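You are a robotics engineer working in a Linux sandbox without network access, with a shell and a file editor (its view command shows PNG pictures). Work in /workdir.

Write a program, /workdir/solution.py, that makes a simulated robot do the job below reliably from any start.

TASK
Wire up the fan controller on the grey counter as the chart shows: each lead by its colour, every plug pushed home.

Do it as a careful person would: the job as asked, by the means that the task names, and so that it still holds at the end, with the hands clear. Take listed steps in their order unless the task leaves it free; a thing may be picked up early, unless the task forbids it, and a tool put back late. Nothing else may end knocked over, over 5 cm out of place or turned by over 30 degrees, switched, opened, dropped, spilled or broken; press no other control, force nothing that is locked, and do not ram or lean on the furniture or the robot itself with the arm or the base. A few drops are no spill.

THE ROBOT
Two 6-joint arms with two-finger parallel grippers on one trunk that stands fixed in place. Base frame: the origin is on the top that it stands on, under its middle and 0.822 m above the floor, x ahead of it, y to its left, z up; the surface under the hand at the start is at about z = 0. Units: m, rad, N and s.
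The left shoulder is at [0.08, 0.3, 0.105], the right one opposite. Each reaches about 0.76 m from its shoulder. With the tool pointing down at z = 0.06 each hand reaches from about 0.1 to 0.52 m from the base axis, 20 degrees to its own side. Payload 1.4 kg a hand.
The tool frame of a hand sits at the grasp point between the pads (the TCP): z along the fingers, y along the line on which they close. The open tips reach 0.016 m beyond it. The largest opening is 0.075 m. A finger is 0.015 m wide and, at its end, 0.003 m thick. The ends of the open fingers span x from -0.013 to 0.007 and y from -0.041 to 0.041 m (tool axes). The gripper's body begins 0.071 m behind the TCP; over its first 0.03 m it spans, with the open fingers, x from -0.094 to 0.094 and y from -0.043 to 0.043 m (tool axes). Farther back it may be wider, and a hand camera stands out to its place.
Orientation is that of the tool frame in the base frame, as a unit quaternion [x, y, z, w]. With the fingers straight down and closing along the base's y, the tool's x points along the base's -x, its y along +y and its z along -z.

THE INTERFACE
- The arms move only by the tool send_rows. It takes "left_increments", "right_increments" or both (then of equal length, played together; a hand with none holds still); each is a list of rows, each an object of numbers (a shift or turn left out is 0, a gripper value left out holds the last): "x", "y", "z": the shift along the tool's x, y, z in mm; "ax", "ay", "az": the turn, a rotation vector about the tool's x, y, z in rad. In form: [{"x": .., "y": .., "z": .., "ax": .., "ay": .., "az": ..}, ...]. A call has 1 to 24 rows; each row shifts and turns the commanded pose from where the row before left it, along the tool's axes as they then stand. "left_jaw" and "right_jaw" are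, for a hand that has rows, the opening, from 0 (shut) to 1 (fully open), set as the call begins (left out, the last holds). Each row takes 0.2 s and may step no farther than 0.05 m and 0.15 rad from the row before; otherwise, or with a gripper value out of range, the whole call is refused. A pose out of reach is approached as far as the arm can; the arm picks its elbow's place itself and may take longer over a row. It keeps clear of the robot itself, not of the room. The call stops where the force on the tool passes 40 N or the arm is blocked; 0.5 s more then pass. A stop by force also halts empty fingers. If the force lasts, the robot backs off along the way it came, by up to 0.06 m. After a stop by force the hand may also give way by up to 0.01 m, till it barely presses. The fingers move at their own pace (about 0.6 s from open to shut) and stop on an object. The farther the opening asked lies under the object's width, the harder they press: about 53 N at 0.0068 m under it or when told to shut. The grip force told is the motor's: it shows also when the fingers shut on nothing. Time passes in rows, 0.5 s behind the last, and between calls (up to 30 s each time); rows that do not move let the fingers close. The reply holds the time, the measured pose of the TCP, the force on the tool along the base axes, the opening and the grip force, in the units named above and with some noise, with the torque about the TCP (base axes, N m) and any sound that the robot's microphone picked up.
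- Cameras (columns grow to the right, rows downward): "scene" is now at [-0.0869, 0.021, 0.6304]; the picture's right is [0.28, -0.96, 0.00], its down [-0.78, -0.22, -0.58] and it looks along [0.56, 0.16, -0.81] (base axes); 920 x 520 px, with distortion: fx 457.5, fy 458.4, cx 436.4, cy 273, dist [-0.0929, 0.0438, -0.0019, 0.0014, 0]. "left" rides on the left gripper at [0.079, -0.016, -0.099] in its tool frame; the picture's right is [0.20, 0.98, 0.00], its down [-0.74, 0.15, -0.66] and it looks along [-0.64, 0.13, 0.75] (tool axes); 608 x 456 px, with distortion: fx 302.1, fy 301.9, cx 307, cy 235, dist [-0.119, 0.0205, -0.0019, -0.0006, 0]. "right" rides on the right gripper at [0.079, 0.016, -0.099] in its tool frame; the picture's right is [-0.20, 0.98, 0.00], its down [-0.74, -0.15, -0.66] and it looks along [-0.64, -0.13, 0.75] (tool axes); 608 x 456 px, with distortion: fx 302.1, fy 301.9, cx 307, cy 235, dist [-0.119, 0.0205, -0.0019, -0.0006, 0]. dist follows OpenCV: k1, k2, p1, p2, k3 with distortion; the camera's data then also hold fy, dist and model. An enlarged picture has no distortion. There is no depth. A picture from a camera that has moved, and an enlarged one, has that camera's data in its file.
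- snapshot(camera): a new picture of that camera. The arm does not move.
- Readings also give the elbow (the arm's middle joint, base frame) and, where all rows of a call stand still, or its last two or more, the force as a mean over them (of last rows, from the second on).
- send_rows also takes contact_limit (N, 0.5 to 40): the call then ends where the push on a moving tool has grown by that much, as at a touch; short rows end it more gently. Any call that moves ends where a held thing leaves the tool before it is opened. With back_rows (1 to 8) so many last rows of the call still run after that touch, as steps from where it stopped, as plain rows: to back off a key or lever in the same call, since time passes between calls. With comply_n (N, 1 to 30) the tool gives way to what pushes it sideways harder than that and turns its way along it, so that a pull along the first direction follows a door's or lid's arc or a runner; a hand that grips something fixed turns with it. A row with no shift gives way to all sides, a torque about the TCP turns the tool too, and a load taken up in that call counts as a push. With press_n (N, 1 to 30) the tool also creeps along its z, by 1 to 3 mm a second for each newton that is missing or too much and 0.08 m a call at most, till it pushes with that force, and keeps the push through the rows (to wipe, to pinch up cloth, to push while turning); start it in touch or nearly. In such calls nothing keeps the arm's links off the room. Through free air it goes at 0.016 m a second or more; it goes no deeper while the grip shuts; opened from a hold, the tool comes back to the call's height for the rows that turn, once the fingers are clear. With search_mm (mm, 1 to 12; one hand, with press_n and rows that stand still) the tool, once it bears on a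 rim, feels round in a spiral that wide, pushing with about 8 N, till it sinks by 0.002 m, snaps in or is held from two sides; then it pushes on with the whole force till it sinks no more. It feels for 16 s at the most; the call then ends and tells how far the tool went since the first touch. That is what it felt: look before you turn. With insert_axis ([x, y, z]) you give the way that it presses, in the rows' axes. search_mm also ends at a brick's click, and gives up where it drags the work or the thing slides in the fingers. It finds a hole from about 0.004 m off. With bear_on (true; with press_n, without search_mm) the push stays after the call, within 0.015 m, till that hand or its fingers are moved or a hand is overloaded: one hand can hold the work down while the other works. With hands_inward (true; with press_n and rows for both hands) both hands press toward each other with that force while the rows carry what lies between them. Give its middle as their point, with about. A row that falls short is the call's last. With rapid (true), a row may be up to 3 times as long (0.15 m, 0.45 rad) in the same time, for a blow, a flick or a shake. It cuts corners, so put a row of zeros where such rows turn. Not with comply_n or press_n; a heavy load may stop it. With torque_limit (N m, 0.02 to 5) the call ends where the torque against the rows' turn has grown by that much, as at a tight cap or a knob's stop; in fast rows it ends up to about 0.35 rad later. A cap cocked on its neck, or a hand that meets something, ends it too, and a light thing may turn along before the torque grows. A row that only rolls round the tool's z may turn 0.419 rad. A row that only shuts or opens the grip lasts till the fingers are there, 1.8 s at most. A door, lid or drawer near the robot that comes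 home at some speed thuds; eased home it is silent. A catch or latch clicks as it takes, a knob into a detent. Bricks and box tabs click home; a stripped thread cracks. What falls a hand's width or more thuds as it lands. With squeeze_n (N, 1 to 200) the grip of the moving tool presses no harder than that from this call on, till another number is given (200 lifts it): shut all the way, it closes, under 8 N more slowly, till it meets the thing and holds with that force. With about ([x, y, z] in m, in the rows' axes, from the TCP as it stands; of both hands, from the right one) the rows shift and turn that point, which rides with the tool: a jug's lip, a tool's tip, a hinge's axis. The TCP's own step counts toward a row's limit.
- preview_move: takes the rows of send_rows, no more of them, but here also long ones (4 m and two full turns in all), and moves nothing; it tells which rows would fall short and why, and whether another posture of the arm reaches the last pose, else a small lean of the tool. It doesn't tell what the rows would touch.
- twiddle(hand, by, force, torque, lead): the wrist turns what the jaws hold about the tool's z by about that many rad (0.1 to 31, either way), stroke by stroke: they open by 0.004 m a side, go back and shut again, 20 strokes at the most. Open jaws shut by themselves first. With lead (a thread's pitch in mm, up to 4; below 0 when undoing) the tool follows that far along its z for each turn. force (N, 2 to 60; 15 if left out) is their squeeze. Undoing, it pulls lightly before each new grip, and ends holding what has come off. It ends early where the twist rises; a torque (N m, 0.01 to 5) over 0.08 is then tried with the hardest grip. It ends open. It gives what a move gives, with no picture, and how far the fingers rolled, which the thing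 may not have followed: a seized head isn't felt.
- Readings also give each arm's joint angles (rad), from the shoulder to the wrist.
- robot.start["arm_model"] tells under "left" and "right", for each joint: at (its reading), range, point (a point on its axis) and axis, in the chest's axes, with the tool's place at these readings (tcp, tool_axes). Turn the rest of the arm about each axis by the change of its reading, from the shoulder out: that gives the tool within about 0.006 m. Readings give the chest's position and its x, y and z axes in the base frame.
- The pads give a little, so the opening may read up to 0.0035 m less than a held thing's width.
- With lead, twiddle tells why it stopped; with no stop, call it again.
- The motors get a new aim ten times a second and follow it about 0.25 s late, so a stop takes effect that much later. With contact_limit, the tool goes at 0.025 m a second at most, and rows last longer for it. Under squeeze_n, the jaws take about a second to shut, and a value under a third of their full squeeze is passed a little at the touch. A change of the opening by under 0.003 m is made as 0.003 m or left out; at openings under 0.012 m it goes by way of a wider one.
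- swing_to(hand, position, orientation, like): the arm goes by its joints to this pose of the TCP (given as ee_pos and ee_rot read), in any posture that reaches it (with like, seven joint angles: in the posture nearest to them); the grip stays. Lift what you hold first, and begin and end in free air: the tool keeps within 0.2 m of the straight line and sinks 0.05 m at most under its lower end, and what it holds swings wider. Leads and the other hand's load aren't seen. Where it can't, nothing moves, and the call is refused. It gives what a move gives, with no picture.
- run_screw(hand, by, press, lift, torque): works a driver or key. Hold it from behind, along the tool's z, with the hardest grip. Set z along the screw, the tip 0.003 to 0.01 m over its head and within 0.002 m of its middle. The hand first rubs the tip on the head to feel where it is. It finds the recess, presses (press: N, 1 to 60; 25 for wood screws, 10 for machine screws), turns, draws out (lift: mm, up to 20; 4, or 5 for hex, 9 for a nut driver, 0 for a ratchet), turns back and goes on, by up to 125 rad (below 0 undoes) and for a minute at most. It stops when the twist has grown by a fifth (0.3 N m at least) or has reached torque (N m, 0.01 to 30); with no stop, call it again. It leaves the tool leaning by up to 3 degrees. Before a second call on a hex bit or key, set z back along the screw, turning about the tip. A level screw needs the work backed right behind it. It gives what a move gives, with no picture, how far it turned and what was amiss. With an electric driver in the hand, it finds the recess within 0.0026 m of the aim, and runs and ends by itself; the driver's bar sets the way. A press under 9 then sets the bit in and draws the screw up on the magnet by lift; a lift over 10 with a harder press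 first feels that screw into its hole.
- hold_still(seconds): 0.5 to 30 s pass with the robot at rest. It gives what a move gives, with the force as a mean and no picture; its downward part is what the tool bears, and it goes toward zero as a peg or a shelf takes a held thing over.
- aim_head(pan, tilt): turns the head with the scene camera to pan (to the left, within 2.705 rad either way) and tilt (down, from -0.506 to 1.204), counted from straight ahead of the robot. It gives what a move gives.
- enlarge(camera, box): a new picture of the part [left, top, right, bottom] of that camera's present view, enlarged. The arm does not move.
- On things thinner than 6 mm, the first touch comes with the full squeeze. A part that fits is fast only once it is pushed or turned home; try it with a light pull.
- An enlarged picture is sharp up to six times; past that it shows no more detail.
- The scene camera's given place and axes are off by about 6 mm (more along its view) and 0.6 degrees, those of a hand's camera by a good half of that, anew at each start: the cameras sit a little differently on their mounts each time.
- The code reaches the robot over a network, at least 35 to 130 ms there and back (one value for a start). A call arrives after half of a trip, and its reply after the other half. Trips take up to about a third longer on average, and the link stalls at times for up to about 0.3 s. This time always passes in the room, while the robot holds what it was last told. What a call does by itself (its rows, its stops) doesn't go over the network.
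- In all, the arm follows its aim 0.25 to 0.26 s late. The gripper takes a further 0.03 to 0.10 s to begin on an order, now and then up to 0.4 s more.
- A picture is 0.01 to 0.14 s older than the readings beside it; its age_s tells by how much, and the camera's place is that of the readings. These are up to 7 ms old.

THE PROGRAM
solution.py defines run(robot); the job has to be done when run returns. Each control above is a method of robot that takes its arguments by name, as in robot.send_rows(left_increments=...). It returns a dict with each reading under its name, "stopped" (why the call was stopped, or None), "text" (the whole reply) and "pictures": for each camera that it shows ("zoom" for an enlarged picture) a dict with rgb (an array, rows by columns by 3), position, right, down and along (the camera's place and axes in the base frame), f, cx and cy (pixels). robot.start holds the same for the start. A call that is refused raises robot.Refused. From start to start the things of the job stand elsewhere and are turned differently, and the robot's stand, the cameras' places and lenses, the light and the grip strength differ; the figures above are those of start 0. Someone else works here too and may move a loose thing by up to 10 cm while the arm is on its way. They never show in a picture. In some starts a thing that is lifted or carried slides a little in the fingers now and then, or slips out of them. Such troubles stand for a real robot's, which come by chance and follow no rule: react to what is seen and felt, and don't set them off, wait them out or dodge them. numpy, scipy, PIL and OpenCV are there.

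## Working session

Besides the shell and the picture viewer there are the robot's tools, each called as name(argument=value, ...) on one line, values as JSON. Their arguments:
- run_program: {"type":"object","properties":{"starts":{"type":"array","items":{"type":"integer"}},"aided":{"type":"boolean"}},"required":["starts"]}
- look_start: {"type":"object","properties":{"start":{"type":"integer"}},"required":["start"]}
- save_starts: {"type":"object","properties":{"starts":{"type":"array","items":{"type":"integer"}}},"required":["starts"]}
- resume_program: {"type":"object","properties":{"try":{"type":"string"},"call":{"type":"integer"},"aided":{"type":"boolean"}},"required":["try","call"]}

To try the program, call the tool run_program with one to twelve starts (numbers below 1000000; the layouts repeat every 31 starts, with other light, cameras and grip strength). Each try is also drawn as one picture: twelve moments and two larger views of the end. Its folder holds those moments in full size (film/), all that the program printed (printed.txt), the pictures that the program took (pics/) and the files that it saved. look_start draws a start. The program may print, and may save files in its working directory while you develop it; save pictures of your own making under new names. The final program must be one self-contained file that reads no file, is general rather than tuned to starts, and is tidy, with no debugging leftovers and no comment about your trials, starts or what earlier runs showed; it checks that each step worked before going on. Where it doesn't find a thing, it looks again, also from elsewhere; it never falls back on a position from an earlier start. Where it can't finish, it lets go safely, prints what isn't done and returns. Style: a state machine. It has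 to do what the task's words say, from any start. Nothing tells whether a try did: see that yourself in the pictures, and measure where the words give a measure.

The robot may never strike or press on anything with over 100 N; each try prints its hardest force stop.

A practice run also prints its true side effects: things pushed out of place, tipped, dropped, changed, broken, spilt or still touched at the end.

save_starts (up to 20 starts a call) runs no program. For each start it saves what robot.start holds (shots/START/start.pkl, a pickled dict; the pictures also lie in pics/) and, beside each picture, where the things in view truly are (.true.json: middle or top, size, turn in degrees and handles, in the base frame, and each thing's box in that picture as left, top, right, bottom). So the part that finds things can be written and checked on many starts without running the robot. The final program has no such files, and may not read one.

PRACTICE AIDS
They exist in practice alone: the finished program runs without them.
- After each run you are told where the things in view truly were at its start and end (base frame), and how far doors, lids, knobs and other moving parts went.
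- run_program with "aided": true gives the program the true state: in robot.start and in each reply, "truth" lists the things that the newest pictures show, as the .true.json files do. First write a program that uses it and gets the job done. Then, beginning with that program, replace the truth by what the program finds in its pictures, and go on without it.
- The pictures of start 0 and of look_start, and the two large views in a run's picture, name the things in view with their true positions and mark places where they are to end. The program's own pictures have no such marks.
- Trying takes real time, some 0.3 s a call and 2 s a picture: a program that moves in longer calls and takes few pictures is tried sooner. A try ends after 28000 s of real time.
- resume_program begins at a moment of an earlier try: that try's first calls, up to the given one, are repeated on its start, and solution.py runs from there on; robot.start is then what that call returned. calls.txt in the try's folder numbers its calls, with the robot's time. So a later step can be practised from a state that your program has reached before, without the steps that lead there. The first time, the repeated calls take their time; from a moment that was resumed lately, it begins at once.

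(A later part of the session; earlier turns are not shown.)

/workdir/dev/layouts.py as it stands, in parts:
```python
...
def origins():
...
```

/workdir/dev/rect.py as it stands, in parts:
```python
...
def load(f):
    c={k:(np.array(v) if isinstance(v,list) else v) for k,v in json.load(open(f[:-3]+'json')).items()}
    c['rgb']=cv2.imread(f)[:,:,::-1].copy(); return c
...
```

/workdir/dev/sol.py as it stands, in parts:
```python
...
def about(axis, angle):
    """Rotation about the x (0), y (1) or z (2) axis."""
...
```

```bash
cd /workdir && cat dev/parts/30_arm.py dev/parts/40_world.py
```

```text
# --------------------------------------------------------------------------- the arms

def enlarge(robot, camera, box):
    reply = robot.enlarge(camera=camera, box=[int(round(edge)) for edge in box])
    return View.of(reply["pictures"]["zoom"])


def mosaic(robot, camera, low, high):
    """The part of a camera's view between two corners, taken in four enlargements."""
    size = (high - low) * 0.51
    return stitch([enlarge(robot, camera, [*corner, *(corner + size)]) for corner in product(*zip(low, high - size))])


class Arm:
    """One arm: its readings, the pose that it was last told, and its hand camera."""

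    def __init__(self, robot, hand):
        self.robot, self.hand = robot, hand
        self.heard = ""
        self.read(robot.start)
        self.told = self.place, self.axes
        picture = robot.start["pictures"][hand]
        lens = View.of(picture)
        self.lens = View(lens.rgb, (lens.origin - self.place) @ self.axes, lens.axes @ self.axes, lens.focal, lens.centre)
        self.grey = None
        self.offsets = []  # places as the scene camera gave them, and how far off this hand found them
        self.parked = False

    def read(self, reply):
        hand, side = self.hand, SIDE[self.hand]
        self.place = np.array(reply[hand + "_ee_pos"], float)
        self.axes = Rotation.from_quat(reply[hand + "_ee_rot"]).as_matrix()
        self.force = np.array(reply[hand + "_wrist_force"], float)
        self.opening = reply[hand + "_gripper_width"]
        angles = reply[hand + "_joint angles"]
        self.joints = np.array([-side * angles[0], angles[1], angles[3], angles[4],
                                -side * (angles[5] - np.pi / 2), -side * angles[6]])
        self.stopped = reply.get("stopped")
        self.heard += "".join(line for line in reply.get("text", "").splitlines() if line.startswith("heard"))

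    @property
    def posture(self):
        """The joint angles that the arm was last told."""
        joints = inverse(self.hand, *self.told, -0.5)
        return self.joints if joints is None else joints

    def play(self, poses, step, rest=0, opening=None, **options):
        """Leads the tool along straight lines through poses; False if it was stopped or fell short."""
        if opening is not None:
            options[self.hand + "_jaw"] = opening / FULL_OPENING
        path = [self.told]
        for place, axes in poses:
            start, start_axes = path[-1]
            turn = Rotation.from_matrix(start_axes.T @ axes).as_rotvec()
            count = int(np.ceil(max(norm(place - start) / step, norm(turn) / 0.14)))
            path += [(start + (place - start) * part, start_axes @ Rotation.from_rotvec(turn * part).as_matrix())
                     for part in np.arange(1, count + 1) / max(count, 1)]
        path += path[-1:] * rest
        return all(self.send(path[first:first + 25], options) for first in range(0, len(path) - 1, 24))

    def send(self, path, options):
        rows = [dict(zip(("x", "y", "z", "ax", "ay", "az"), map(float, [
            *(end[0] - start[0]) @ start[1] * 1000, *Rotation.from_matrix(start[1].T @ end[1]).as_rotvec()])))
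                for start, end in zip(path, path[1:])]
        reply = self.robot.send_rows(**{self.hand + "_increments": rows}, **options)
        self.read(reply)
        self.told, self.parked = path[-1], False
        if "out of reach" in reply["text"]:
            self.told = self.place, self.axes
            return False
        if self.stopped:
            named = re.search(r"stopped in row (\d+)", reply["text"])
            row = max(int(named[1]), 1) if named else len(rows)
            (start, _), (end, axes) = path[row - 1:row + 1]
            line = unit(end - start)
            self.told = end + line * (line @ (self.place - end)), axes
        return not self.stopped

    def shift(self, offset, turn=np.eye(3), step=0.02, **options):
        """Shifts and turns the told pose (base axes)."""
        return self.play([(self.told[0] + offset, turn @ self.told[1])], step, **options)

    def rise(self, height, step=0.01):
        """Lifts the tool; the hand swings outward where the wrist could not follow otherwise."""
        return self.follow([at_height(self.hand, self.posture, self.told[0][2] + height)], step)

    def where(self, point):
        """Where the readings put a point of the tool."""
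        return self.place + self.axes @ point

    def steer(self, point, goal, turn=np.eye(3), step=0.004):
        """Takes a point of the tool from where the readings put it to a goal."""
        return self.shift(goal - self.place - turn @ self.axes @ point, turn, step, rest=1)

    def lower(self, place):
        """Lowers the tool toward a place in short steps; False if it comes to bear on something."""
        resting, way = self.force[2], place - self.place
        count = int(np.ceil(norm(way) / 0.004))
        for _ in range(count):
            if not self.shift(way / count) or self.force[2] - resting > TOUCH_FORCE:
                return False
        return True

    def grip(self, opening, **options):
        self.play([], 1, rest=4, opening=opening, **options)

    def follow(self, postures, step=0.03, **options):
        """Goes through postures along straight lines of the joints."""
        poses = []
        for start, end in zip([self.posture, *postures], postures):
            for count in range(1, 200):
                leg = [forward(self.hand, start + (end - start) * part / count) for part in range(count + 1)]
                if all(norm(a[0] - b[0]) < step and np.trace(a[1].T @ b[1]) > 1 + 2 * np.cos(0.13)
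                       for a, b in zip(leg, leg[1:])):
                    break
            poses += leg[1:]
        return self.play(poses, step, **options)

    def solve(self, place, axes):
        joints = inverse(self.hand, place, axes, -0.05)
        if joints is None:
            raise Setback("the place is out of reach")
        return joints

    def settle(self, offset, turn=np.eye(3)):
        """Shifts and turns the tool finely: each joint arrives as if the hand sank, so that it always lags alike."""
        place, axes = self.told[0] + offset, turn @ self.told[1]
        joints = self.solve(place, axes)
        rising = self.solve(place + 0.006 * UP, axes) - joints
        run_up = np.where(rising < -1e-6, -1, 1) * np.maximum(abs(rising), 2.5 * JOINT_LAG)
        return self.follow([joints + run_up, joints], step=0.004, rest=2)

    def bear(self, place, axes, point, force):
        """Goes toward a pose with the soft wrist braced for a downward push of a point of the tool."""
        joints = self.solve(place, axes)
        joints[3:] -= force * jacobian(self.hand, joints, point)[2, 3:] / WRIST_STIFFNESS
        return self.follow([joints], step=0.003, rest=1)

    def own_place(self, place):
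        """Where this arm's readings will put a place that the scene camera gave."""
        weights = [1 / (0.05 ** 2 + norm(place - seen) ** 2) for seen, _ in self.offsets]
        return place + sum(weight * offset for weight, (_, offset) in zip(weights, self.offsets)) / (5 + sum(weights))

    def holds_plug(self):
        return 0.0075 < self.opening < 0.0135

    def look(self, point, width):
        """An enlargement round a point (tool frame), that many of the camera's pixels wide; a view in the tool frame."""
        size = np.array(self.lens.rgb.shape[1::-1], float)
        half = size * min(width / size[0], 1) / 2
        middle = np.clip(self.lens.project(point), half, size - half)
        view = enlarge(self.robot, self.hand, [*(middle - half), *(middle + half)])
        return View(view.rgb, self.lens.origin, self.lens.axes, view.focal, view.centre)

    def in_base(self, view, axes):
        return View(view.rgb, self.place + axes @ view.origin, view.axes @ axes.T, view.focal, view.centre)

    def look_at(self, point, width):
        return self.in_base(self.look((point - self.place) @ self.axes, width), self.axes)

    def look_round(self):
        """All that the hand camera sees, in the base frame."""
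        view = mosaic(self.robot, self.hand, np.zeros(2), np.array(self.lens.rgb.shape[1::-1]))
        return self.in_base(View(view.rgb, self.lens.origin, self.lens.axes, view.focal, view.centre), self.axes)

    def calibrate(self):
        """Finds the hand camera's true place and the counter's colour in it, over three backgrounds."""
        side, views, greys = SIDE[self.hand], [], []
        for x, y in ((0.30, 0.28), (0.27, 0.26), (0.24, 0.24), (0.27, 0.20), (0.30, 0.16)):
            place, axes = np.array([x, y * side, 0.13]), tool_axes(-side * 1.9, 0.15)
            self.follow([self.solve(place, axes)], opening=FULL_OPENING)
            views.append(self.look(PINCH, 270))
            greys.append(np.median(views[-1].rgb[:150].reshape(-1, 3), axis=0))
            if len(views) >= 2:
                origin, score = fit_hand_camera(views)
                if score > 0.55:
                    self.lens.origin = origin
                    break
        self.grey = np.median(greys, axis=0)


class Stroke:
    """A straight push of a pin's tip, down from where the arm stands, in steps of two millimetres."""

    def __init__(self, arm, tip, gap):
        self.arm, self.tip, self.travel = arm, tip, gap - 0.001
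        (self.start, self.axes), self.resting = arm.told, arm.force[2]
        self.force, self.touched, arm.heard = 0, False, ""

    @property
    def snapped(self):
        return "snap" in self.arm.heard

    def advance(self, steps, limit):
        """Goes on by that many steps at most; True if the force has reached its limit. A snap lowers the limit."""
        for _ in range(steps):
            self.travel += 0.002
            self.arm.bear(self.start - self.travel * UP, self.axes, self.tip, (self.force + 3) * self.touched)
            self.force = self.arm.force[2] - self.resting
            self.touched |= self.force > TOUCH_FORCE
            if self.arm.stopped or self.force > min(limit, HOME_FORCE if self.snapped else limit):
                return True
        return False

    def ease(self):
        """Takes the load off and leaves the pin where it is."""
        self.arm.bear(self.start - (self.travel - 0.0005 * self.force) * UP, self.axes, self.tip, 0)


# --------------------------------------------------------------------------- the counter

@dataclass
class Grip:
    """A hand's way to take a plug: tilted along it, rolled round it, the pin toward the camera's side unless flipped."""
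    hand: str
    tilt: float
    roll: float = 0.0
    flipped: bool = False


class Plug:
    """A loose plug: the middle of its body, where its pin points and how far that dips."""
    radius, pinch = RADIUS, REACH - BODY / 2

    def __init__(self, centre, axis, score=1.0):
        self.centre, self.heading, self.score = centre, bearing(axis), score
        self.dip = np.arcsin(-axis[2]) if axis[2] < -0.42 else 0.0
        self.axis = direction(self.heading, -self.dip)

    def grasp(self, grip):
        """The tool pose that takes it, with the fingers' ends down on what it lies on."""
        axes = tool_axes(self.heading + np.pi * grip.flipped, grip.tilt)
        axes = Rotation.from_rotvec(grip.roll * direction(self.heading)).as_matrix() @ axes
        pinch = self.centre - self.axis * (0 if grip.flipped else self.pinch)
        lowest = ((FINGER_ENDS - PINCH) @ axes[2]).min()
        return pinch - axes @ PINCH - (0 if self.dip else lowest + self.radius) * UP, axes


class Cable(Plug):
    """A straight piece of a lead's cable, by which a plug that the fingers cannot get round is drawn into the open."""
    radius, pinch = CABLE_RADIUS, 0

    def carried(self, plug, rest):
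        """Where it goes as that plug goes to rest."""
        turn = about(2, rest.heading - plug.heading)
        centre = rest.centre + turn @ (self.centre - plug.centre)
        return Cable(np.array([*centre[:2], self.radius]), turn @ self.axis)


class Counter:
    """What the scene camera knows: the devices, the seated plugs and the loose leads."""

    def __init__(self, robot):
        self.robot = robot
        self.origin = self.axes = self.view = self.grey = self.lens = None
        self.fixed_colours, self.maps, self.seated = {}, {}, {}

    def to_base(self, points):
        return self.origin + np.asarray(points, float) @ self.axes.T

    def to_panel(self, points):
        return (np.asarray(points, float) - self.origin) @ self.axes

    def socket(self, name):
        return self.to_base([*SOCKETS[name], TOP])

    def walls(self):
        """Points along the upper edges of the cases, each with the direction into its wall."""
        for x0, x1, y0, y1, top in CASES:
            for x in np.linspace(x0 + 0.019, x1 - 0.019, 3):
                yield self.to_base([x, y0, top]), self.axes[:, 1]
                yield self.to_base([x, y1, top]), -self.axes[:, 1]
            for y in np.linspace(y0 + 0.019, y1 - 0.019, int((y1 - y0) / 0.024)):
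                yield self.to_base([x1, y, top]), -self.axes[:, 0]

    def aim(self, pan, tilt):
        self.robot.aim_head(pan=pan, tilt=tilt)
        self.lens = View.of(self.robot.snapshot(camera="scene")["pictures"]["scene"])

    def photograph(self):
        """Takes a sharp picture of the working area."""
        corners = self.lens.project([[0.05, 0.62, 0], [0.6, 0.62, TOP], [0.6, -0.36, TOP], [0.05, -0.25, 0]])
        low, high = np.maximum(corners.min(axis=0), 0), np.minimum(corners.max(axis=0), self.lens.rgb.shape[1::-1])
        self.view = mosaic(self.robot, "scene", low, high)
        bare = lattice(np.linspace(0.1, 0.45, 40), np.linspace(-0.2, 0.2, 40), [0])
        self.grey = np.median(sample(self.view.rgb, self.view.project(bare)), axis=0)
        self.maps = {}

    def find_devices(self):
        self.photograph()
        place, turn, score = fit_panel(self.view)
        if score < 0.45:
            return False
        self.origin, self.axes = np.array([*place, 0]), about(2, turn)
        devices = self.cover(np.vstack([CASES, TABS, BACKDROP]), 0.004)
        for colour in PIN_LENGTH:
            fixed = (devices & (self.view.colour_map(colour, self.grey) > 0.3)).astype(np.uint8)
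            for hand, radius in (("left", 0.04), ("right", 0.06)) if colour == "white" else ():
                for point in link_points(hand, PARK[hand]):
                    cv2.circle(fixed, self.view.project(point).astype(int).tolist(), int(radius * self.view.scale(point)), 1, -1)
            self.fixed_colours[colour] = cv2.dilate(fixed, np.ones((3, 3), np.uint8)) > 0
        return True

    def cover(self, blocks, margin):
        """The pixels of the scene picture that show these blocks."""
        image = np.zeros(self.view.rgb.shape[:2], np.uint8)
        for x0, x1, y0, y1, top in blocks:
            corners = list(product((x0 - margin, x1 + margin), (y0 - margin, y1 + margin), (0, top + margin)))
            cv2.fillConvexPoly(image, cv2.convexHull(self.view.project(self.to_base(corners)).astype(np.int32)), 1)
        return image > 0

    def colour_map(self, colour):
        if colour not in self.maps:
            self.maps[colour] = self.view.colour_map(colour, self.grey) * ~self.fixed_colours[colour]
        return self.maps[colour]

    def resting_place(self, view, pixel):
        """Where the sight line through a pixel first comes within a plug's radius of the counter or a case."""
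        points = np.array([view.at_height(pixel, height) for height in np.linspace(TOP + 0.006, 0.006, 21)])
        meets = block_distance(self.to_panel(points), CASES) < 0.0062
        point = points[meets.argmax() if meets.any() else -1]
        on_counter = 0 < point[0] < self.origin[0] + 0.27 and -0.45 < point[1] < 0.68
        return point if on_counter and block_distance(point, ROBOT_FEET) > 0 else None

    def sight_margin(self, camera, points):
        """How far the lines from a camera to these points on the counter pass from the upper edges of the cases."""
        rays = camera - points
        return block_distance(self.to_panel(points + rays * (TOP - 0.002 - points[..., 2:]) / rays[..., 2:]), CASES)

    def loose_plugs(self, colour, view, mask, grey):
        """The plugs of that colour that are in no socket, judged by their outline and their edges; the likeliest first."""
        standing = [view.project(self.socket(name) + BODY / 2 * UP)
                    for name, seated in self.seated.items() if seated == colour]
        plugs = []
        for outline, centre, axis in find_plugs(view, mask, lambda pixel: self.resting_place(view, pixel))[:6]:
            if all(norm(view.project(centre) - pixel) > 0.024 * view.scale(centre) for pixel in standing):
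                part = view.around(centre, int(0.06 * view.scale(centre)))
                centre, axis, score = fit_loose_plug(part, part.colour_map(colour, grey, True), colour,
                                                     centre, axis, 0.006, 0.3, 0.003)
                plugs.append(Plug(centre, axis, (outline + score) / 2))
        plugs.sort(key=lambda plug: -plug.score)
        return [plug for plug in plugs[:3] if plug.score > max(plugs[0].score - 0.15, 0.62)]

    def cable(self, colour):
        """The pieces of that lead's cable that lie on the open counter."""
        pieces = find_cable(self.view, self.colour_map(colour), self.to_base([-0.05, 0, 0]), 0.5)
        return [Cable(centre, axis) for centre, axis in pieces
                if (place := self.resting_place(self.view, self.view.project(centre))) is not None and place[2] < 0.008]

    def looks_empty(self, name):
        """Whether a socket that had its plug shows its dark hole in its bright ring again, with no plug over it."""
        middles = self.socket(name) + lattice(*[np.linspace(-0.004, 0.004, 9)] * 2, [0])
        rings = ring_points(middles, np.zeros((len(middles), 2)), 0.006, 16)
        holes, rings = (sample(self.view.rgb, self.view.project(points)) for points in (middles, rings))
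        body = self.view.project(self.socket(name) + lattice([0], [-0.002, 0.002], np.linspace(0.01, 0.025, 6)))
        return ((rings.min(axis=(1, 2)) / (holes.max(axis=1) + 10)).max() > 1.55
                and sample(self.colour_map(self.seated[name]), body).mean() < 0.4)

    def clutter(self, colours):
        """A function that gives the distance of points on the counter from the nearest of these leads."""
        xs, ys = np.arange(-0.05, 0.65, 0.002), np.arange(-0.5, 0.75, 0.002)
        pixels = self.view.project(np.stack(np.broadcast_arrays(xs[:, None], ys, 0.003), axis=-1))
        leads = sample(np.max([self.colour_map(colour) for colour in colours], axis=0), pixels) > 0.6
        distance = cv2.distanceTransform((~leads).astype(np.uint8), cv2.DIST_L2, 3) * 0.002
        return lambda points: sample(distance, (points[:, 1::-1] - [ys[0], xs[0]]) / 0.002)

    def clearance(self, place, axes, opening=PICK_OPENING, tip=PINCH):
        """The distance of the hand, and of the tip of what it holds, from devices, seated plugs and the robot's feet."""
        centres, radii = hand_balls(place, axes, opening)
        centres, radii = np.vstack([centres, place + axes @ tip]), np.append(radii, 0.002)
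        standing = [(x - 0.006, x + 0.006, y - 0.006, y + 0.006, TOP + 0.045) for x, y in map(SOCKETS.get, self.seated)]
        distance = np.minimum(block_distance(self.to_panel(centres), np.vstack([CASES, BACKDROP, *standing])),
                              block_distance(centres, ROBOT_FEET))
        return (distance - radii).min()

    def arch_distance(self, points, finishing=None):
        """How far points are from the upright planes in which the finished leads arch, and one that is being finished."""
        distance = np.ones(len(points))
        for _, *ends in WIRING:
            if set(ends) <= {*self.seated, finishing}:
                start, end = (self.socket(name)[:2] for name in ends)
                part = np.clip((points[:, :2] - start) @ (end - start) / norm(end - start) ** 2, 0, 1)
                distance = np.minimum(distance, norm(points[:, :2] - start - part[:, None] * (end - start), axis=1))
        return distance

    def intrusion(self, place, axes, finishing=None):
        """How much of the hand (0 to 1) is among those arches; a lead that is pushed over stays bent."""
        centres, radii = hand_balls(place, axes, PICK_OPENING)
        return ramp(self.arch_distance(centres, finishing) - radii, 0.05, 0).mean()

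    def route(self, hand, start, end, tip):
        """Postures from one to another, round the front of the finished leads and as low as clears everything."""
        def cost(corners):
            poses = [forward(hand, joints) for joints in steps_through(corners, 8)]
            return sum(norm(place - before[0]) * (1 + 15 * self.intrusion(place, axes))
                       for before, (place, axes) in zip(poses, poses[1:]))

        front = [self.to_base([-0.13, y, 0.1]) for y in (-0.24, -0.1, 0.04, 0.18)]
        options = [[start, *(moved(hand, start + (end - start) * (index + 1) / (count + 1), place)
                             for index, place in enumerate(places)), end]
                   for count in range(3) for places in permutations(front, count)]
        level = steps_through(min((way for way in options if all(joints is not None for joints in way)), key=cost), 6)
        lowest = min(forward(hand, joints)[0][2] for joints in (start, end))
        for height in np.linspace(max(lowest, 0.08), 0.2, 6):
            way = [at_height(hand, joints, height) for joints in level]
            if all(self.clearance(*forward(hand, joints), tip=tip) > 0.025 for joints in way[1:-1]):
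                break
        return [*way, end]
```

```bash
cd /workdir && sed -n 250,372p dev/parts/50_job.py
```

```text
    def choose(self, plugs):
        """Decides which of these plugs to take, and how; the state that takes it, or None."""
        return self.adopt([replace(plan, cost=plan.cost - 6 * min(plug.score, 0.8))
                           for plug in plugs for plan in self.plans(plug)])

    def adopt(self, plans):
        """Gets ready for the cheapest of these plans; the state that begins it, or None."""
        if not plans:
            return None
        self.plan = min(plans, key=lambda plan: plan.cost)
        self.use(self.arms[self.plan.grip.hand])
        self.held, self.turnings, self.approaches = None, 0, 0
        return self.tug if isinstance(self.plan.plug, Cable) else self.pick

    # ---- looking with the hand camera

    def sight_plug(self, expected, width, *ranges):
        """The loose plug that is expected; it is sought within these ranges of place, heading and depth in turn."""
        view = self.arm.look_at(expected.centre, width)
        mask, found = view.colour_map(self.colour, self.arm.grey, True), []
        for reach, turn, depth in ranges:
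            found.append(Plug(*fit_loose_plug(view, mask, self.colour, expected.centre, expected.axis, reach, turn, depth)))
            if found[-1].score > 0.82:
                break
        return max(found, key=lambda plug: plug.score)

    def sight_held(self, usual, doubt, width=180):
        """Fits the plug in the fingers in a close picture, which it returns."""
        arm = self.arm
        if not arm.holds_plug():
            raise Setback("the plug has left the fingers")
        view = arm.look(held_pose(usual[None] - [0.004, 0, 0, 0, 0, 0])[0][0], width)
        mask = view.colour_map(self.colour, arm.grey, True)
        fit = fit_held_plug(view, mask, self.colour, usual, doubt)
        if fit[1] < (self.held.score - 0.12 if self.held else 0.8):
            other = fit_held_plug(view, mask, self.colour, usual, DOUBT_SLIPPED)
            fit = other if other[1] > max(fit[1] + 0.12, 0.72) else fit
        if fit[1] > 0.55:
            self.held = Held(self.colour, *fit)
        elif doubt is not DOUBT_FIRM:
            raise Setback("the plug is not properly in the fingers")
        return view

    def sight_socket(self, doubt, width=180):
        """Fits the held plug and the socket's ring, whose face also tells the true vertical; False if the ring is hidden."""
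        view = self.sight_held(self.held.pose, DOUBT_FIRM, width)
        arm, held = self.arm, self.held
        hidden = np.zeros(view.rgb.shape[:2], np.uint8)
        corners = np.hstack(ridge_points(view, held.front[None], held.axis[None], held.pose[5:], (0, BODY)))[0]
        cv2.fillConvexPoly(hidden, cv2.convexHull(corners.astype(np.int32)), 1)
        ring, up, score = fit_ring(arm.in_base(view, self.axes), self.ring, self.ring_radius, doubt,
                                   cv2.dilate(hidden, np.ones((7, 7))) > 0, arm.grey)
        if seen := score > (0.5 if doubt is RING_SOUGHT else 0.3):
            righting = turn_between(up, UP)
            self.ring, self.level = arm.place + righting @ (ring - arm.place), righting @ self.level
        return seen

    def gauge_ring(self):
        """Corrects the ring's distance from the camera while the pin's tip rests on it."""
        scale = np.clip(1 + self.depth / (self.camera - self.ring)[2], 0.95, 1.05)
        self.ring, self.ring_radius = self.camera + scale * (self.ring - self.camera), scale * self.ring_radius

    @property
    def axes(self):
        """The tool's true axes."""
        return self.level @ self.arm.axes

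    @property
    def camera(self):
        return self.arm.place + self.axes @ self.arm.lens.origin

    @property
    def to_hole(self):
        """The way from the pin's tip to the middle of the socket's face."""
        return self.ring - self.arm.place - self.axes @ self.held.tip

    @property
    def depth(self):
        return self.to_hole[2]

    @property
    def miss(self):
        return norm(self.to_hole[:2])

    @property
    def sunk(self):
        """How deep the pin looks to be in the hole and how far beside it, whatever their distances from the camera."""
        axis, sight = self.axes @ self.held.axis, self.ring - self.camera
        along, _, aside = np.linalg.solve(np.column_stack([axis, sight, unit(np.cross(axis, sight))]), self.to_hole)
        return -along, abs(aside)

    @property
    def way_in(self):
        """Straight down; after a jam a little to and fro in the one direction that the camera judges less well."""
        return unit(0.07 * (0, 0, 1, -1)[self.jams % 4] * direction(bearing(self.axes[:, 0])) - UP)

    @property
    def lean(self):
        """How far the pin points from its way in."""
        return norm(self.axes @ self.held.axis - self.way_in)

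    # ---- states

    def prepare(self):
        for arm in self.arms.values():
            arm.calibrate()
            self.park(arm)
        for pan, tilt in ((0.28, 0.98), (0.2, 0.9), (0.36, 1.04)):
            self.counter.aim(pan, tilt)
            if self.counter.find_devices():
                return self.survey
        print("Not done: the controller and its devices were not found.")
        return None

    def survey(self):
        """Sees which plugs are in their sockets, chooses the next empty one and finds a plug for it."""
        counter = self.counter
        for arm in self.arms.values():
            self.park(arm)
        counter.photograph()
        for name in [name for name in counter.seated if counter.looks_empty(name)]:
            print(f"The plug in {name} has come out.")
```

```bash
cd /workdir && cat dev/dbg.py dev/full.py dev/sum.sh dev/m.sh dev/build.sh; cat /tmp/q15.py
```

```text
"""dev-only tracing: wraps sol's functions, writes log.txt and overlay jpgs into the run folder."""
import time; T0=time.time()
import sys,os,pickle,functools,traceback; sys.path.insert(0,'/workdir/dev')
import numpy as np, cv2, sol
from sol import *
np.set_printoptions(precision=1,suppress=True,linewidth=200)
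class G: n=0; calls=0; t=0; job=None; log=None; truth=None; state=''; shots=True; stop=None
def L(*a): print('%4d %4.0f %4.0f'%(G.calls,G.t,time.time()-T0),*a,file=G.log,flush=True)
def mm(v): return np.round(np.asarray(v)*1000,1)
def bgr(V): return np.ascontiguousarray(np.clip(V.rgb,0,255)[:,:,::-1].astype(np.uint8))
def save(im,tag):
    G.n+=1; os.makedirs('dbg',exist_ok=True); cv2.imwrite('dbg/%04d_%s.jpg'%(G.calls,tag),im,[1,88])
def ln(im,a,b,c=(255,0,255)): cv2.line(im,tuple((a*16).astype(int)),tuple((b*16).astype(int)),c,1,cv2.LINE_AA,4)
class Proxy:
    def __init__(s,r): s._r=r; s.start=r.start; s.Refused=r.Refused
    def __getattr__(s,k):
        f=getattr(s._r,k)
        def g(**a):
            rep=f(**a); G.calls+=1; G.t=rep.get('time',G.t)
            if 'truth' in rep: G.truth=rep['truth']
            if k in('send_rows','swing_to'):
                h=a.get('hand') or ('left' if 'left_increments' in a else 'right')
                ex=[l[:150] for l in rep['text'].split('\n') if not l.startswith(('stops so far','left_','right_','chest','head pan','time','left joints','right joints'))]
                o={x:(round(v,3) if isinstance(v,float) else v) for x,v in a.items() if not x.endswith('ments') and x not in('hand','position','orientation','like')}
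                L('     .',k[:5],h[0],len(a.get(h+'_increments',[])),o or '','p',mm(rep[h+'_ee_pos']),'F',np.array(rep[h+'_wrist_force']),'w',mm(rep[h+'_gripper_width']),ex or '')
            return rep
        return g
def hook(obj,name,after):
    f=getattr(obj,name)
    @functools.wraps(f)
    def g(*a,**k):
        r=f(*a,**k); after(r,*a,**k); return r
    setattr(obj,name,g)
def desc(p): return (round(float(p.score),2),mm(p.centre).round().astype(int).tolist(),int(np.degrees(p.heading)),int(np.degrees(p.dip)))
def arrow(im,view,p):
    u=view.project([p.centre-p.axis*BODY/2,p.centre+p.axis*BODY/2]).astype(int); cv2.arrowedLine(im,tuple(u[0]),tuple(u[1]),(255,0,255),1,tipLength=0.2); cv2.putText(im,'%.2f'%p.score,tuple(u[1]+[15,0]),0,0.6,(255,0,255),2)
def a_loose(r,c,colour,view,*a,**k):
    im=bgr(view)
    for p in r[:4]: arrow(im,view,p)
    L('  plugs',colour,[desc(p) for p in r[:3]]); save(im,'scene')
def a_fit(r,view,mask,colour,*a,**k):
    if G.state in('survey','search'): return
    dump('loose',view,a,r); p=Plug(*r); im=bgr(view); arrow(im,view,p); L('  seen',desc(p),'rise %d'%np.degrees(np.arcsin(r[1][2])),'moved',mm(r[0]-a[0])); save(im,'find')
def dump(tag,view,*a):
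    os.makedirs('fits',exist_ok=True); pickle.dump((cv2.imencode('.jpg',bgr(view),[1,96])[1],view.origin,view.axes,view.focal,view.centre,G.job.arm.grey,G.job.colour,a),open('fits/%04d_%s.pkl'%(G.calls,tag),'wb'))
def a_held(r,view,mask,colour,*a,**k):
    dump('held',view,a,r); p,s=r[:2]; im=bgr(view); fr,ax=held_pose(p[None])
    A,B=[c[0] for c in ridge_points(view,*held_pose(p[None]),p[5:],(0,BODY))]
    for a,b in [*zip(A,B),*zip(A,A[1:]),*zip(B,B[1:])]: ln(im,a,b)
    cv2.circle(im,tuple(view.project(fr[0]+ax[0]*PIN_LENGTH[colour]).astype(int)),2,(0,255,0),-1)
    L('  held %.2f'%s,mm(p[:3]),np.degrees([*p[3:5],wrap(6*p[5])/6])); G.im=im; G.imcall=G.calls; save(im,'held')
def a_ring(r,view,guess,*a,**k):
    dump('ring',view,(guess,*a[:2]),r); c,n,s=r[:3]; im=G.im if G.imcall==G.calls else bgr(view); j=G.job
    for u in view.project(ring_points(c[None],n[None,:2]/n[2],a[0]))[0]: cv2.circle(im,tuple((u*16).astype(int)),14,(0,0,255),-1,cv2.LINE_AA,4)
    R=turn_between(n,UP); L('  ring %.2f'%s,'moved',mm(R@(c-j.arm.place)+j.arm.place-guess),'to_hole',mm(R@(c-j.arm.place-j.axes@j.held.tip)),'plug',np.degrees(-(R@j.axes@j.held.axis)[:2])); save(im,'held')
def a_sock(r,j,*a,**k):
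    if G.state in('enter','push'): L('  sunk',mm(j.sunk),'F %.1f'%j.stroke.force,'travel',mm(j.stroke.travel),'snap'*j.stroke.snapped)
hook(Job,'sight_socket',a_sock)
def a_cable(r,view,mask,middle,reach):
    if G.state!='tug': return
    im=bgr(view)
    for c,a in r: ln(im,*view.project([c-0.005*a,c+0.005*a]))
    cv2.circle(im,tuple(view.project(middle).astype(int)),5,(0,255,0),1); L('  cable',[mm(c-middle).round().tolist()[:2] for c,a in r[:4]]); save(im,'find')
hook(sol,'find_cable',a_cable)
def a_steer(r,arm,point,*a,**k):
    if G.state=='swing': L('  lead',mm((arm.told[0]+arm.told[1]@point-arm.where(point))@np.column_stack([G.job.fixture[1],UP])))
hook(Arm,'steer',a_steer)
def a_cal(r,views): L('  camera',mm(r[0]),round(r[1],2))
def a_panel(r,view): L('  panel',mm(r[0]),np.degrees(r[1]).round(1),round(r[2],2))
hook(Counter,'loose_plugs',a_loose); hook(sol,'fit_loose_plug',a_fit); hook(sol,'fit_held_plug',a_held); hook(sol,'fit_ring',a_ring); hook(sol,'fit_hand_camera',a_cal); hook(sol,'fit_panel',a_panel)
class Stop(Exception): pass
def state(name):
    f=getattr(Job,name)
    @functools.wraps(f)
    def g(s):
        G.job=s; G.state=name
        if s.counter.origin is not None:
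            snap(s,name)
            if G.stop and G.stop(s,name): raise Stop()
        L('==',name,s.colour,s.socket,s.arm.hand if s.arm else '',*(['at',mm(s.plan.plug.centre).round(),'cost %.2f tilt %d roll %d flip %d'%(s.plan.cost+4.8,np.degrees(s.plan.grip.tilt),np.degrees(s.plan.grip.roll),s.plan.grip.flipped),(mm(s.plan.rest.centre),int(np.degrees(s.plan.rest.heading))) if s.plan.rest else ''] if name in('pick','tug') else []))
        try: r=f(s)
        except Exception as e:
            L('!!',type(e).__name__,e); raise
        finally:
            if G.shots and name in G.shots: save(bgr(View.of(s.robot.snapshot(camera='scene')['pictures']['scene'])),'after_'+name)
        return r
    setattr(Job,name,g)
for n in 'prepare survey pick lay_down carry back_off stand swing aim enter withdraw push release recover finish tug inspect nudge reseat search'.split():
    if hasattr(Job,n): state(n)
def snap(s,name):
    os.makedirs('st',exist_ok=True); c=s.counter
    if getattr(G,'viewid',None)!=id(c.view) and c.view is not None:
        G.viewid=id(c.view); G.viewfile=os.path.abspath('st/view%d.pkl'%G.calls); v=c.view
        pickle.dump(((cv2.imencode('.jpg',bgr(v),[1,95])[1],v.origin,v.axes,v.focal,v.centre),{k:(np.packbits(v),v.shape) for k,v in c.fixed_colours.items()}),open(G.viewfile,'wb'))
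    def lite(v): return View(np.zeros(v.rgb.shape[:2]+(0,),np.uint8),v.origin,v.axes,v.focal,v.centre) if isinstance(v,View) else v
    pickle.dump(dict(calls=G.calls,state=name,hand=s.arm.hand if s.arm else None,view=getattr(G,'viewfile',None),arms={h:{k:lite(v) for k,v in vars(a).items() if k!='robot'} for h,a in s.arms.items()},
        counter={k:lite(v) for k,v in vars(c).items() if k not in('robot','view','maps','fixed_colours')},
        job={k:v for k,v in vars(s).items() if k not in('arms','robot','counter','arm','stroke') and not callable(v)},stroke=s.stroke and {k:v for k,v in vars(s.stroke).items() if k!='arm'}),open('st/%d.pkl'%G.calls,'wb'))
def load_job(robot,resume=None,shots=(),stop=None):
    G.log=open('log.txt','w'); G.shots=shots; G.stop=stop; job=Job.__new__(Job); robot=Proxy(robot)
    if resume:
        run,n=resume; import glob; d=pickle.load(open(glob.glob('/workdir/runs/%s/st/%d.pkl'%(run,n))[0],'rb')); G.calls=d['calls']
        robot.start=dict(robot.start); robot.start['pictures']=pickle.load(open('/workdir/shots/0/start.pkl','rb'))['pictures']
    job.__init__(robot); G.job=job
    if resume:
        for h,a in job.arms.items(): vars(a).update(d['arms'][h])
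        vars(job.counter).update(d['counter']); vars(job).update(d['job']); job.arm=job.arms.get(d.get('hand'))
        if d.get('stroke'): job.stroke=Stroke.__new__(Stroke); vars(job.stroke).update(d['stroke'],arm=job.arm)
        if d.get('view'):
            (j,*cam),fixed=pickle.load(open(d['view'],'rb')); job.counter.view=View(cv2.imdecode(j,1)[:,:,::-1].astype(np.float32),*cam)
        else: fixed=d.get('fixed',{})
        job.counter.fixed_colours={k:np.unpackbits(v)[:s[0]*s[1]].reshape(s)>0 for k,(v,s) in fixed.items()}
        job.prepare=getattr(job,d.get('state','survey'))
    return job
def main(robot,shots=(),stop=None,resume=None):
    job=load_job(robot,resume,shots,stop)
    try: job.run()
    except Stop: print('dev stop')
    except Exception: print(traceback.format_exc()[-1200:])
    print('calls',G.calls,'time',G.t)
def shot(job,tag,point=None,width=200):
    if point is None: V=View.of(job.robot.snapshot(camera='scene')['pictures']['scene'])
    else:
        u=job.counter.lens.project(point); V=enlarge(job.robot,'scene',[u[0]-width/2,u[1]-width*.375,u[0]+width/2,u[1]+width*.375])
    save(bgr(V),tag)
import sys; sys.path.insert(0,'/workdir/dev')
import dbg,sol
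def run(robot): dbg.main(robot,shots=('release',),stop=lambda j,n:sum(j.attempts.values())>=45 and n=='survey')
#!/bin/sh
# one line per attempt: sum.sh RUN [from to]
R=$(ls -d /workdir/runs/$1 | tail -1)
awk -v a=${2:-0} -v b=${3:-99999} '$1>=a && $1<=b' $R/log.txt | python3 -c "
import sys,re
prev='';out='';held=''
for l in sys.stdin:
    w=l.split(); n=w[0]
    if re.search(r'  held \d',l): m=re.findall(r'-?[\d.]+',l.split('held')[1]); held='%.0f/%.0f/%.0f'%(float(m[1]),float(m[2]),float(m[4]))
    if '== pick' in l or '== tug' in l:
        m=re.search(r'(?:pick|tug) (\w+) (\w+) (\w+) (\w+) at \[(.*?)\] cost ([-\d.]+) tilt (\S+) roll (\S+) flip (\d)(.*)',l); p=[int(float(v)) for v in m[5].split()]
        rest=re.findall(r'-?\d+',m[10].replace('.',' '))
        out+='\n%s %s %s.%s %s (%d,%d) c%s t%s%s%s%s'%(n,m[1][:3],m[2][:3],m[3][:3],m[4][0].upper(),p[0],p[1],m[6],m[7],' r'+m[8] if m[8]!='0' else '',' F'*int(m[9]),' ->(%s,%s)@%s'%(rest[0],rest[1],rest[3]) if rest else '')+' TUG'*('== tug' in l)
    elif '== stand' in l: out+=' '+held
    elif '== withdraw' in l: out+=' w'
    elif '== carry' in l: out+=' c'
    elif '== search' in l: out+='\n%s search'%n
    elif '== release' in l: out+=' OK'
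    elif '!!' in l: out+=' !'+l.split('!!')[1].replace('Setback','').replace(' the ',' ').strip()[:32]
    elif 'stopped in row' in l and 'force' in l: out+=' [stop%s]'%n
print(out)"
#!/bin/sh
W=170 sh /workdir/dev/l.sh $1 $2 $3 m | sed -E 's/^ *([0-9]+) +[0-9]+ +[0-9]+ +/\1 /; s/\[.stops so far[^N]*N.,?\]?//; s/ +/ /g; s/\. send_ //; s/\[ /[/g; s/squeeze_n/sq/; s/left_|right_//; s/ w 1[01]\.[0-9] *$//; s/out of reach, approached as far as the arm can//' | cut -c1-${W:-120}
#!/bin/bash
cd /workdir; cat dev/parts/*.py > dev/sol.py
import sys; sys.path.insert(0,'/workdir/dev')
from layouts import *
from multiprocessing import Pool
def one(n):
    j=job_for(n); c=j.counter; row=[]
    for colour,*ends in WIRING:
        for s,o in (ends,ends[::-1]):
            j.colour,j.socket,j.other_end=colour,s,o
            g=j.seating_grips(); t=''
            for h in SIDE:
                a=[int(round(np.degrees(x))) for hh,x in g if hh==h]
                if a: t+=h[0].upper()+str(max(a))
            row.append('%-6s'%t); c.seated[s]=colour
    return '%2d %s '%(n,(c.origin[:2]*1000).round().astype(int))+' '.join(row)
print(' '*13+' '.join('%-6s'%(s[:3]+s.split()[1][:2]) for _,*e in WIRING for s in e))
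ns=[int(a) for a in sys.argv[1:]] or sorted(range(31),key=lambda n:origins()[n][0][1])
with Pool(8) as p: print('\n'.join(p.map(one,ns)))
```

```bash
cd /workdir && sh dev/build.sh && time python /tmp/q15.py 0 2 4 22 18 15; cat dev/layouts.py; cat dev/ed.py
```

```text
             conPO  batPO  conFA  bloFA  conAL  buzAL  conME  hubME  conPI  hubPI  batLI  griLI 
 0 [342 141] L88R88 R88    L88    L88    L88    L88    L88    L88    L88    L88    R88    R88   
 2 [345 178] L88R76 L88R76 L88    L88    L88    L88    L88    L88    L88    L88    R76    R76   
 4 [342 225] L88R76 L88R88 L88    L88    L88    L88    L88    L88    L88    L88    R76    R76   
22 [336 236] L88R76 L88R88 L88    L88    L88    L88    L88    L88    L88    L88    R76    R76   
18 [288 137] L88R88 L76R88 L88    L88    L88    L88    L88    L88    L88    L88    R88    R88   
15 [335 182] L88R76 L88R76 L88    L88    L88    L88    L88    L88    L88    L88    R76    R76   
import sys,json,glob,os; sys.path.insert(0,'/workdir/dev')
from fits import *
def origins():
    f='/workdir/dev/origins.pkl'
    if not os.path.exists(f):
        out={}
        for n in range(31):
            s=pickle.load(open('/workdir/shots/%d/start.pkl'%n,'rb'))
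            V=View.of(s['pictures']['scene']); out[n]=fit_panel(V)
        pickle.dump(out,open(f,'wb'))
    return pickle.load(open(f,'rb'))
def job_for(n,dx=0,dy=0):
    class R: start=pickle.load(open('/workdir/shots/0/start.pkl','rb'))
    j=Job(R); p,t,_=origins()[n]; j.counter.origin=np.array([p[0]+dx,p[1]+dy,0]); j.counter.axes=about(2,t); return j
if __name__=='__main__':
    for n,(p,t,s) in origins().items(): print(n,(np.array(p)*1000).round(),round(np.degrees(t),1),round(s,2),end=' | ')
H,K,V,A,W,J=['/workdir/dev/parts/'+n for n in ('00_head.py','10_kin.py','20_vision.py','30_arm.py','40_world.py','50_job.py')]; D='/workdir/dev/dbg.py'
def sub(f,a,b,n=1):
    s=open(f).read(); assert s.count(a)>=1,(f,a); open(f,'w').write(s.replace(a,b) if n==0 else s.replace(a,b,n))
def between(f,a,b,new):
    s=open(f).read(); i=s.index(a); j=s.index(b,i); open(f,'w').write(s[:i]+new+s[j:])
real	1m11.680s
user	2m12.025s
sys	0m0.201s
```

View /workdir/start0/pics/000_scene.png

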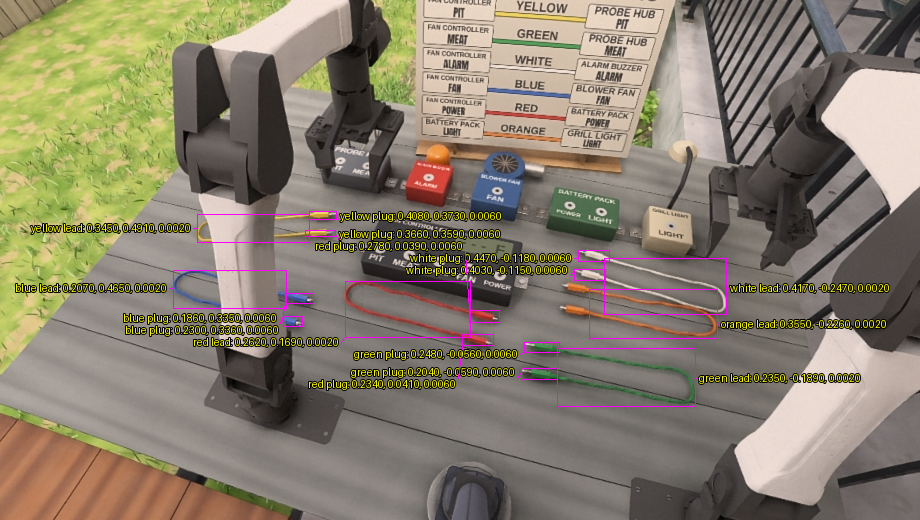

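```bash
cd /workdir && cat > /tmp/q30.py <<'E'
import sys; sys.path.insert(0,'/workdir/dev')
from layouts import *
import json
for n in sorted(range(31),key=lambda n:origins()[n][0][1]):
    p,t,_=origins()[n]; R=about(2,t); o=np.array([*p,0])
    T=json.load(open(glob.glob('/workdir/shots/%d/pics/*scene.true.json'%n)[0]))
    T=T if isinstance(T,list) else T.get('things',T)
    row={}
    for th in T:
        if 'plug' in th['name']:
            c=th.get('middle') or th.get('top'); row.setdefault(th['name'].split()[0],[]).append(((np.array(c)-o)@R*1000)[:2].round().astype(int).tolist())
    print(n,(o[:2]*1000).round().astype(int),round(np.degrees(t)),'Y',row.get('yellow'),'B',row.get('blue'),'W',row.get('white'))
E
python /tmp/q30.py
```

```text
Traceback (most recent call last):
  File "/tmp/q30.py", line 11, in <module>
    c=th.get('middle') or th.get('top'); row.setdefault(th['name'].split()[0],[]).append(((np.array(c)-o)@R*1000)[:2].round().astype(int).tolist())
                                                                                           ~~~~~~~~~~~^~
TypeError: unsupported operand type(s) for -: 'NoneType' and 'float'
```

```bash
cd /workdir && python -c "
import json,glob
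T=json.load(open(glob.glob('/workdir/shots/0/pics/*scene.true.json')[0])); T=T if isinstance(T,list) else T.get('things',T)
print([t for t in T if 'plug' in t['name']][0])"
```

```text
{'name': 'yellow plug', 'centre': [0.366, 0.359, 0.006], 'size': [0.012, 0.012, 0.052], 'yaw': -162.0, 'tilt': 90, 'foot_top_z': [0.0, 0.012], 'box': [305, 230, 335, 236]}
```

```bash
cd /workdir && sed -i "s/th.get('middle') or th.get('top')/th['centre']/" /tmp/q30.py && python /tmp/q30.py | cut -c1-150
```

```text
20 [322 123] -1 Y [[31, 206], [75, 209]] B [[-204, 95], [-164, 75]] W [[83, -162], [127, -155]]
27 [315 124] -1 Y [[32, 268], [71, 248]] B [[-55, 190], [-13, 202]] W [[93, -216], [136, -213]]
13 [340 124] 0 Y [[25, 235], [64, 216]] B [[-109, 239], [-71, 216]] W [[62, -212], [101, -221]]
5 [331 125] 0 Y [[54, 242], [90, 215]] B [[-68, 178], [-28, 195]] W [[80, -202], [122, -191]]
9 [329 126] 0 Y [[19, 214], [60, 197]] B [[-146, 200], [-105, 183]] W [[72, -167], [116, -168]]
14 [321 129] 0 Y [[19, 245], [55, 220]] B [[-83, 217], [-41, 231]] W [[83, -186], [123, -193]]
21 [336 130] -1 Y [[-22, 240], [22, 234]] B [[-179, 171], [-138, 153]] W [[70, -181], [111, -198]]
29 [338 130] -1 Y [[17, 259], [59, 248]] B [[-156, 197], [-113, 207]] W [[79, -209], [121, -198]]
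24 [345 134] 0 Y [[-27, 217], [17, 219]] B [[-142, 155], [-103, 175]] W [[72, -193], [116, -187]]
11 [349 134] 1 Y [[13, 216], [57, 212]] B [[-231, 87], [-191, 69]] W [[43, -244], [87, -243]]
7 [347 135] -1 Y [[62, 220], [106, 222]] B [[-103, 226], [-65, 247]] W [[49, -194], [93, -192]]
1 [330 136] 0 Y [[30, 223], [70, 241]] B [[-99, 225]] W [[74, -228], [112, -251]]
8 [329 136] 0 Y [[69, 170], [109, 149]] B [[-109, 241], [-68, 224]] W [[80, -209], [121, -193]]
18 [288 137] 0 Y [[76, 209], [119, 200]] B [[-70, 204], [-27, 199]] W [[73, -227], [111, -205]]
19 [330 137] 0 Y [[70, 187], [114, 187]] B [[-110, 242], [-69, 227]] W [[63, -190], [104, -177]]
17 [344 137] 0 Y [[34, 223], [78, 218]] B [[-138, 161], [-98, 181]] W [[48, -197], [92, -191]]
3 [347 137] 0 Y [[-1, 244], [36, 232]] B [[-133, 174], [-93, 155]] W [[49, -190], [91, -204]]
16 [338 138] 0 Y [[-20, 251], [22, 257]] B [[-92, 197], [-58, 169]] W [[49, -221], [93, -216]]
26 [286 138] 0 Y [[51, 199], [95, 195]] B [[-107, 170], [-63, 176]] W [[73, -188], [113, -206]]
0 [342 141] 0 Y [[26, 218], [68, 232]] B [[-154, 195], [-110, 196]] W [[60, -256], [104, -259]]
2 [345 178] -1 Y [[37, 174], [76, 192]] B [[-156, 182], [-113, 186]] W [[61, -247], [101, -261]]
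15 [335 182] 1 Y [[45, 218], [80, 191]] B [[-83, 216]] W [[61, -231], [104, -225]]
23 [301 193] 0 Y [[39, 226], [83, 229]] B None W [[67, -247], [111, -243]]
30 [330 224] -1 Y [[43, 278], [79, 252]] B [[-96, 258], [-53, 270]] W [[71, -254], [113, -243]]
25 [326 225] 0 Y [[19, 253], [57, 233]] B None W [[65, -240], [109, -243]]
4 [342 225] 0 Y [[33, 241], [73, 223]] B [[-185, 158], [-141, 157]] W [[60, -244], [104, -246]]
12 [340 231] 0 Y [[37, 238], [60, 245]] B [[-115, 263], [-74, 248]] W [[64, -246], [107, -256]]
28 [343 231] 0 Y [[26, 252], [69, 258]] B [[-111, 188], [-68, 193]] W [[60, -215], [102, -203]]
6 [339 233] 0 Y [[-20, 244], [24, 249]] B [[-160, 187], [-116, 185]] W [[55, -239], [99, -233]]
10 [341 234] 0 Y [[34, 224], [78, 222]] B None W [[58, -236], [101, -236]]
22 [336 236] 0 Y [[54, 245], [96, 232]] B [[-118, 171], [-79, 191]] W [[59, -240], [102, -234]]
```

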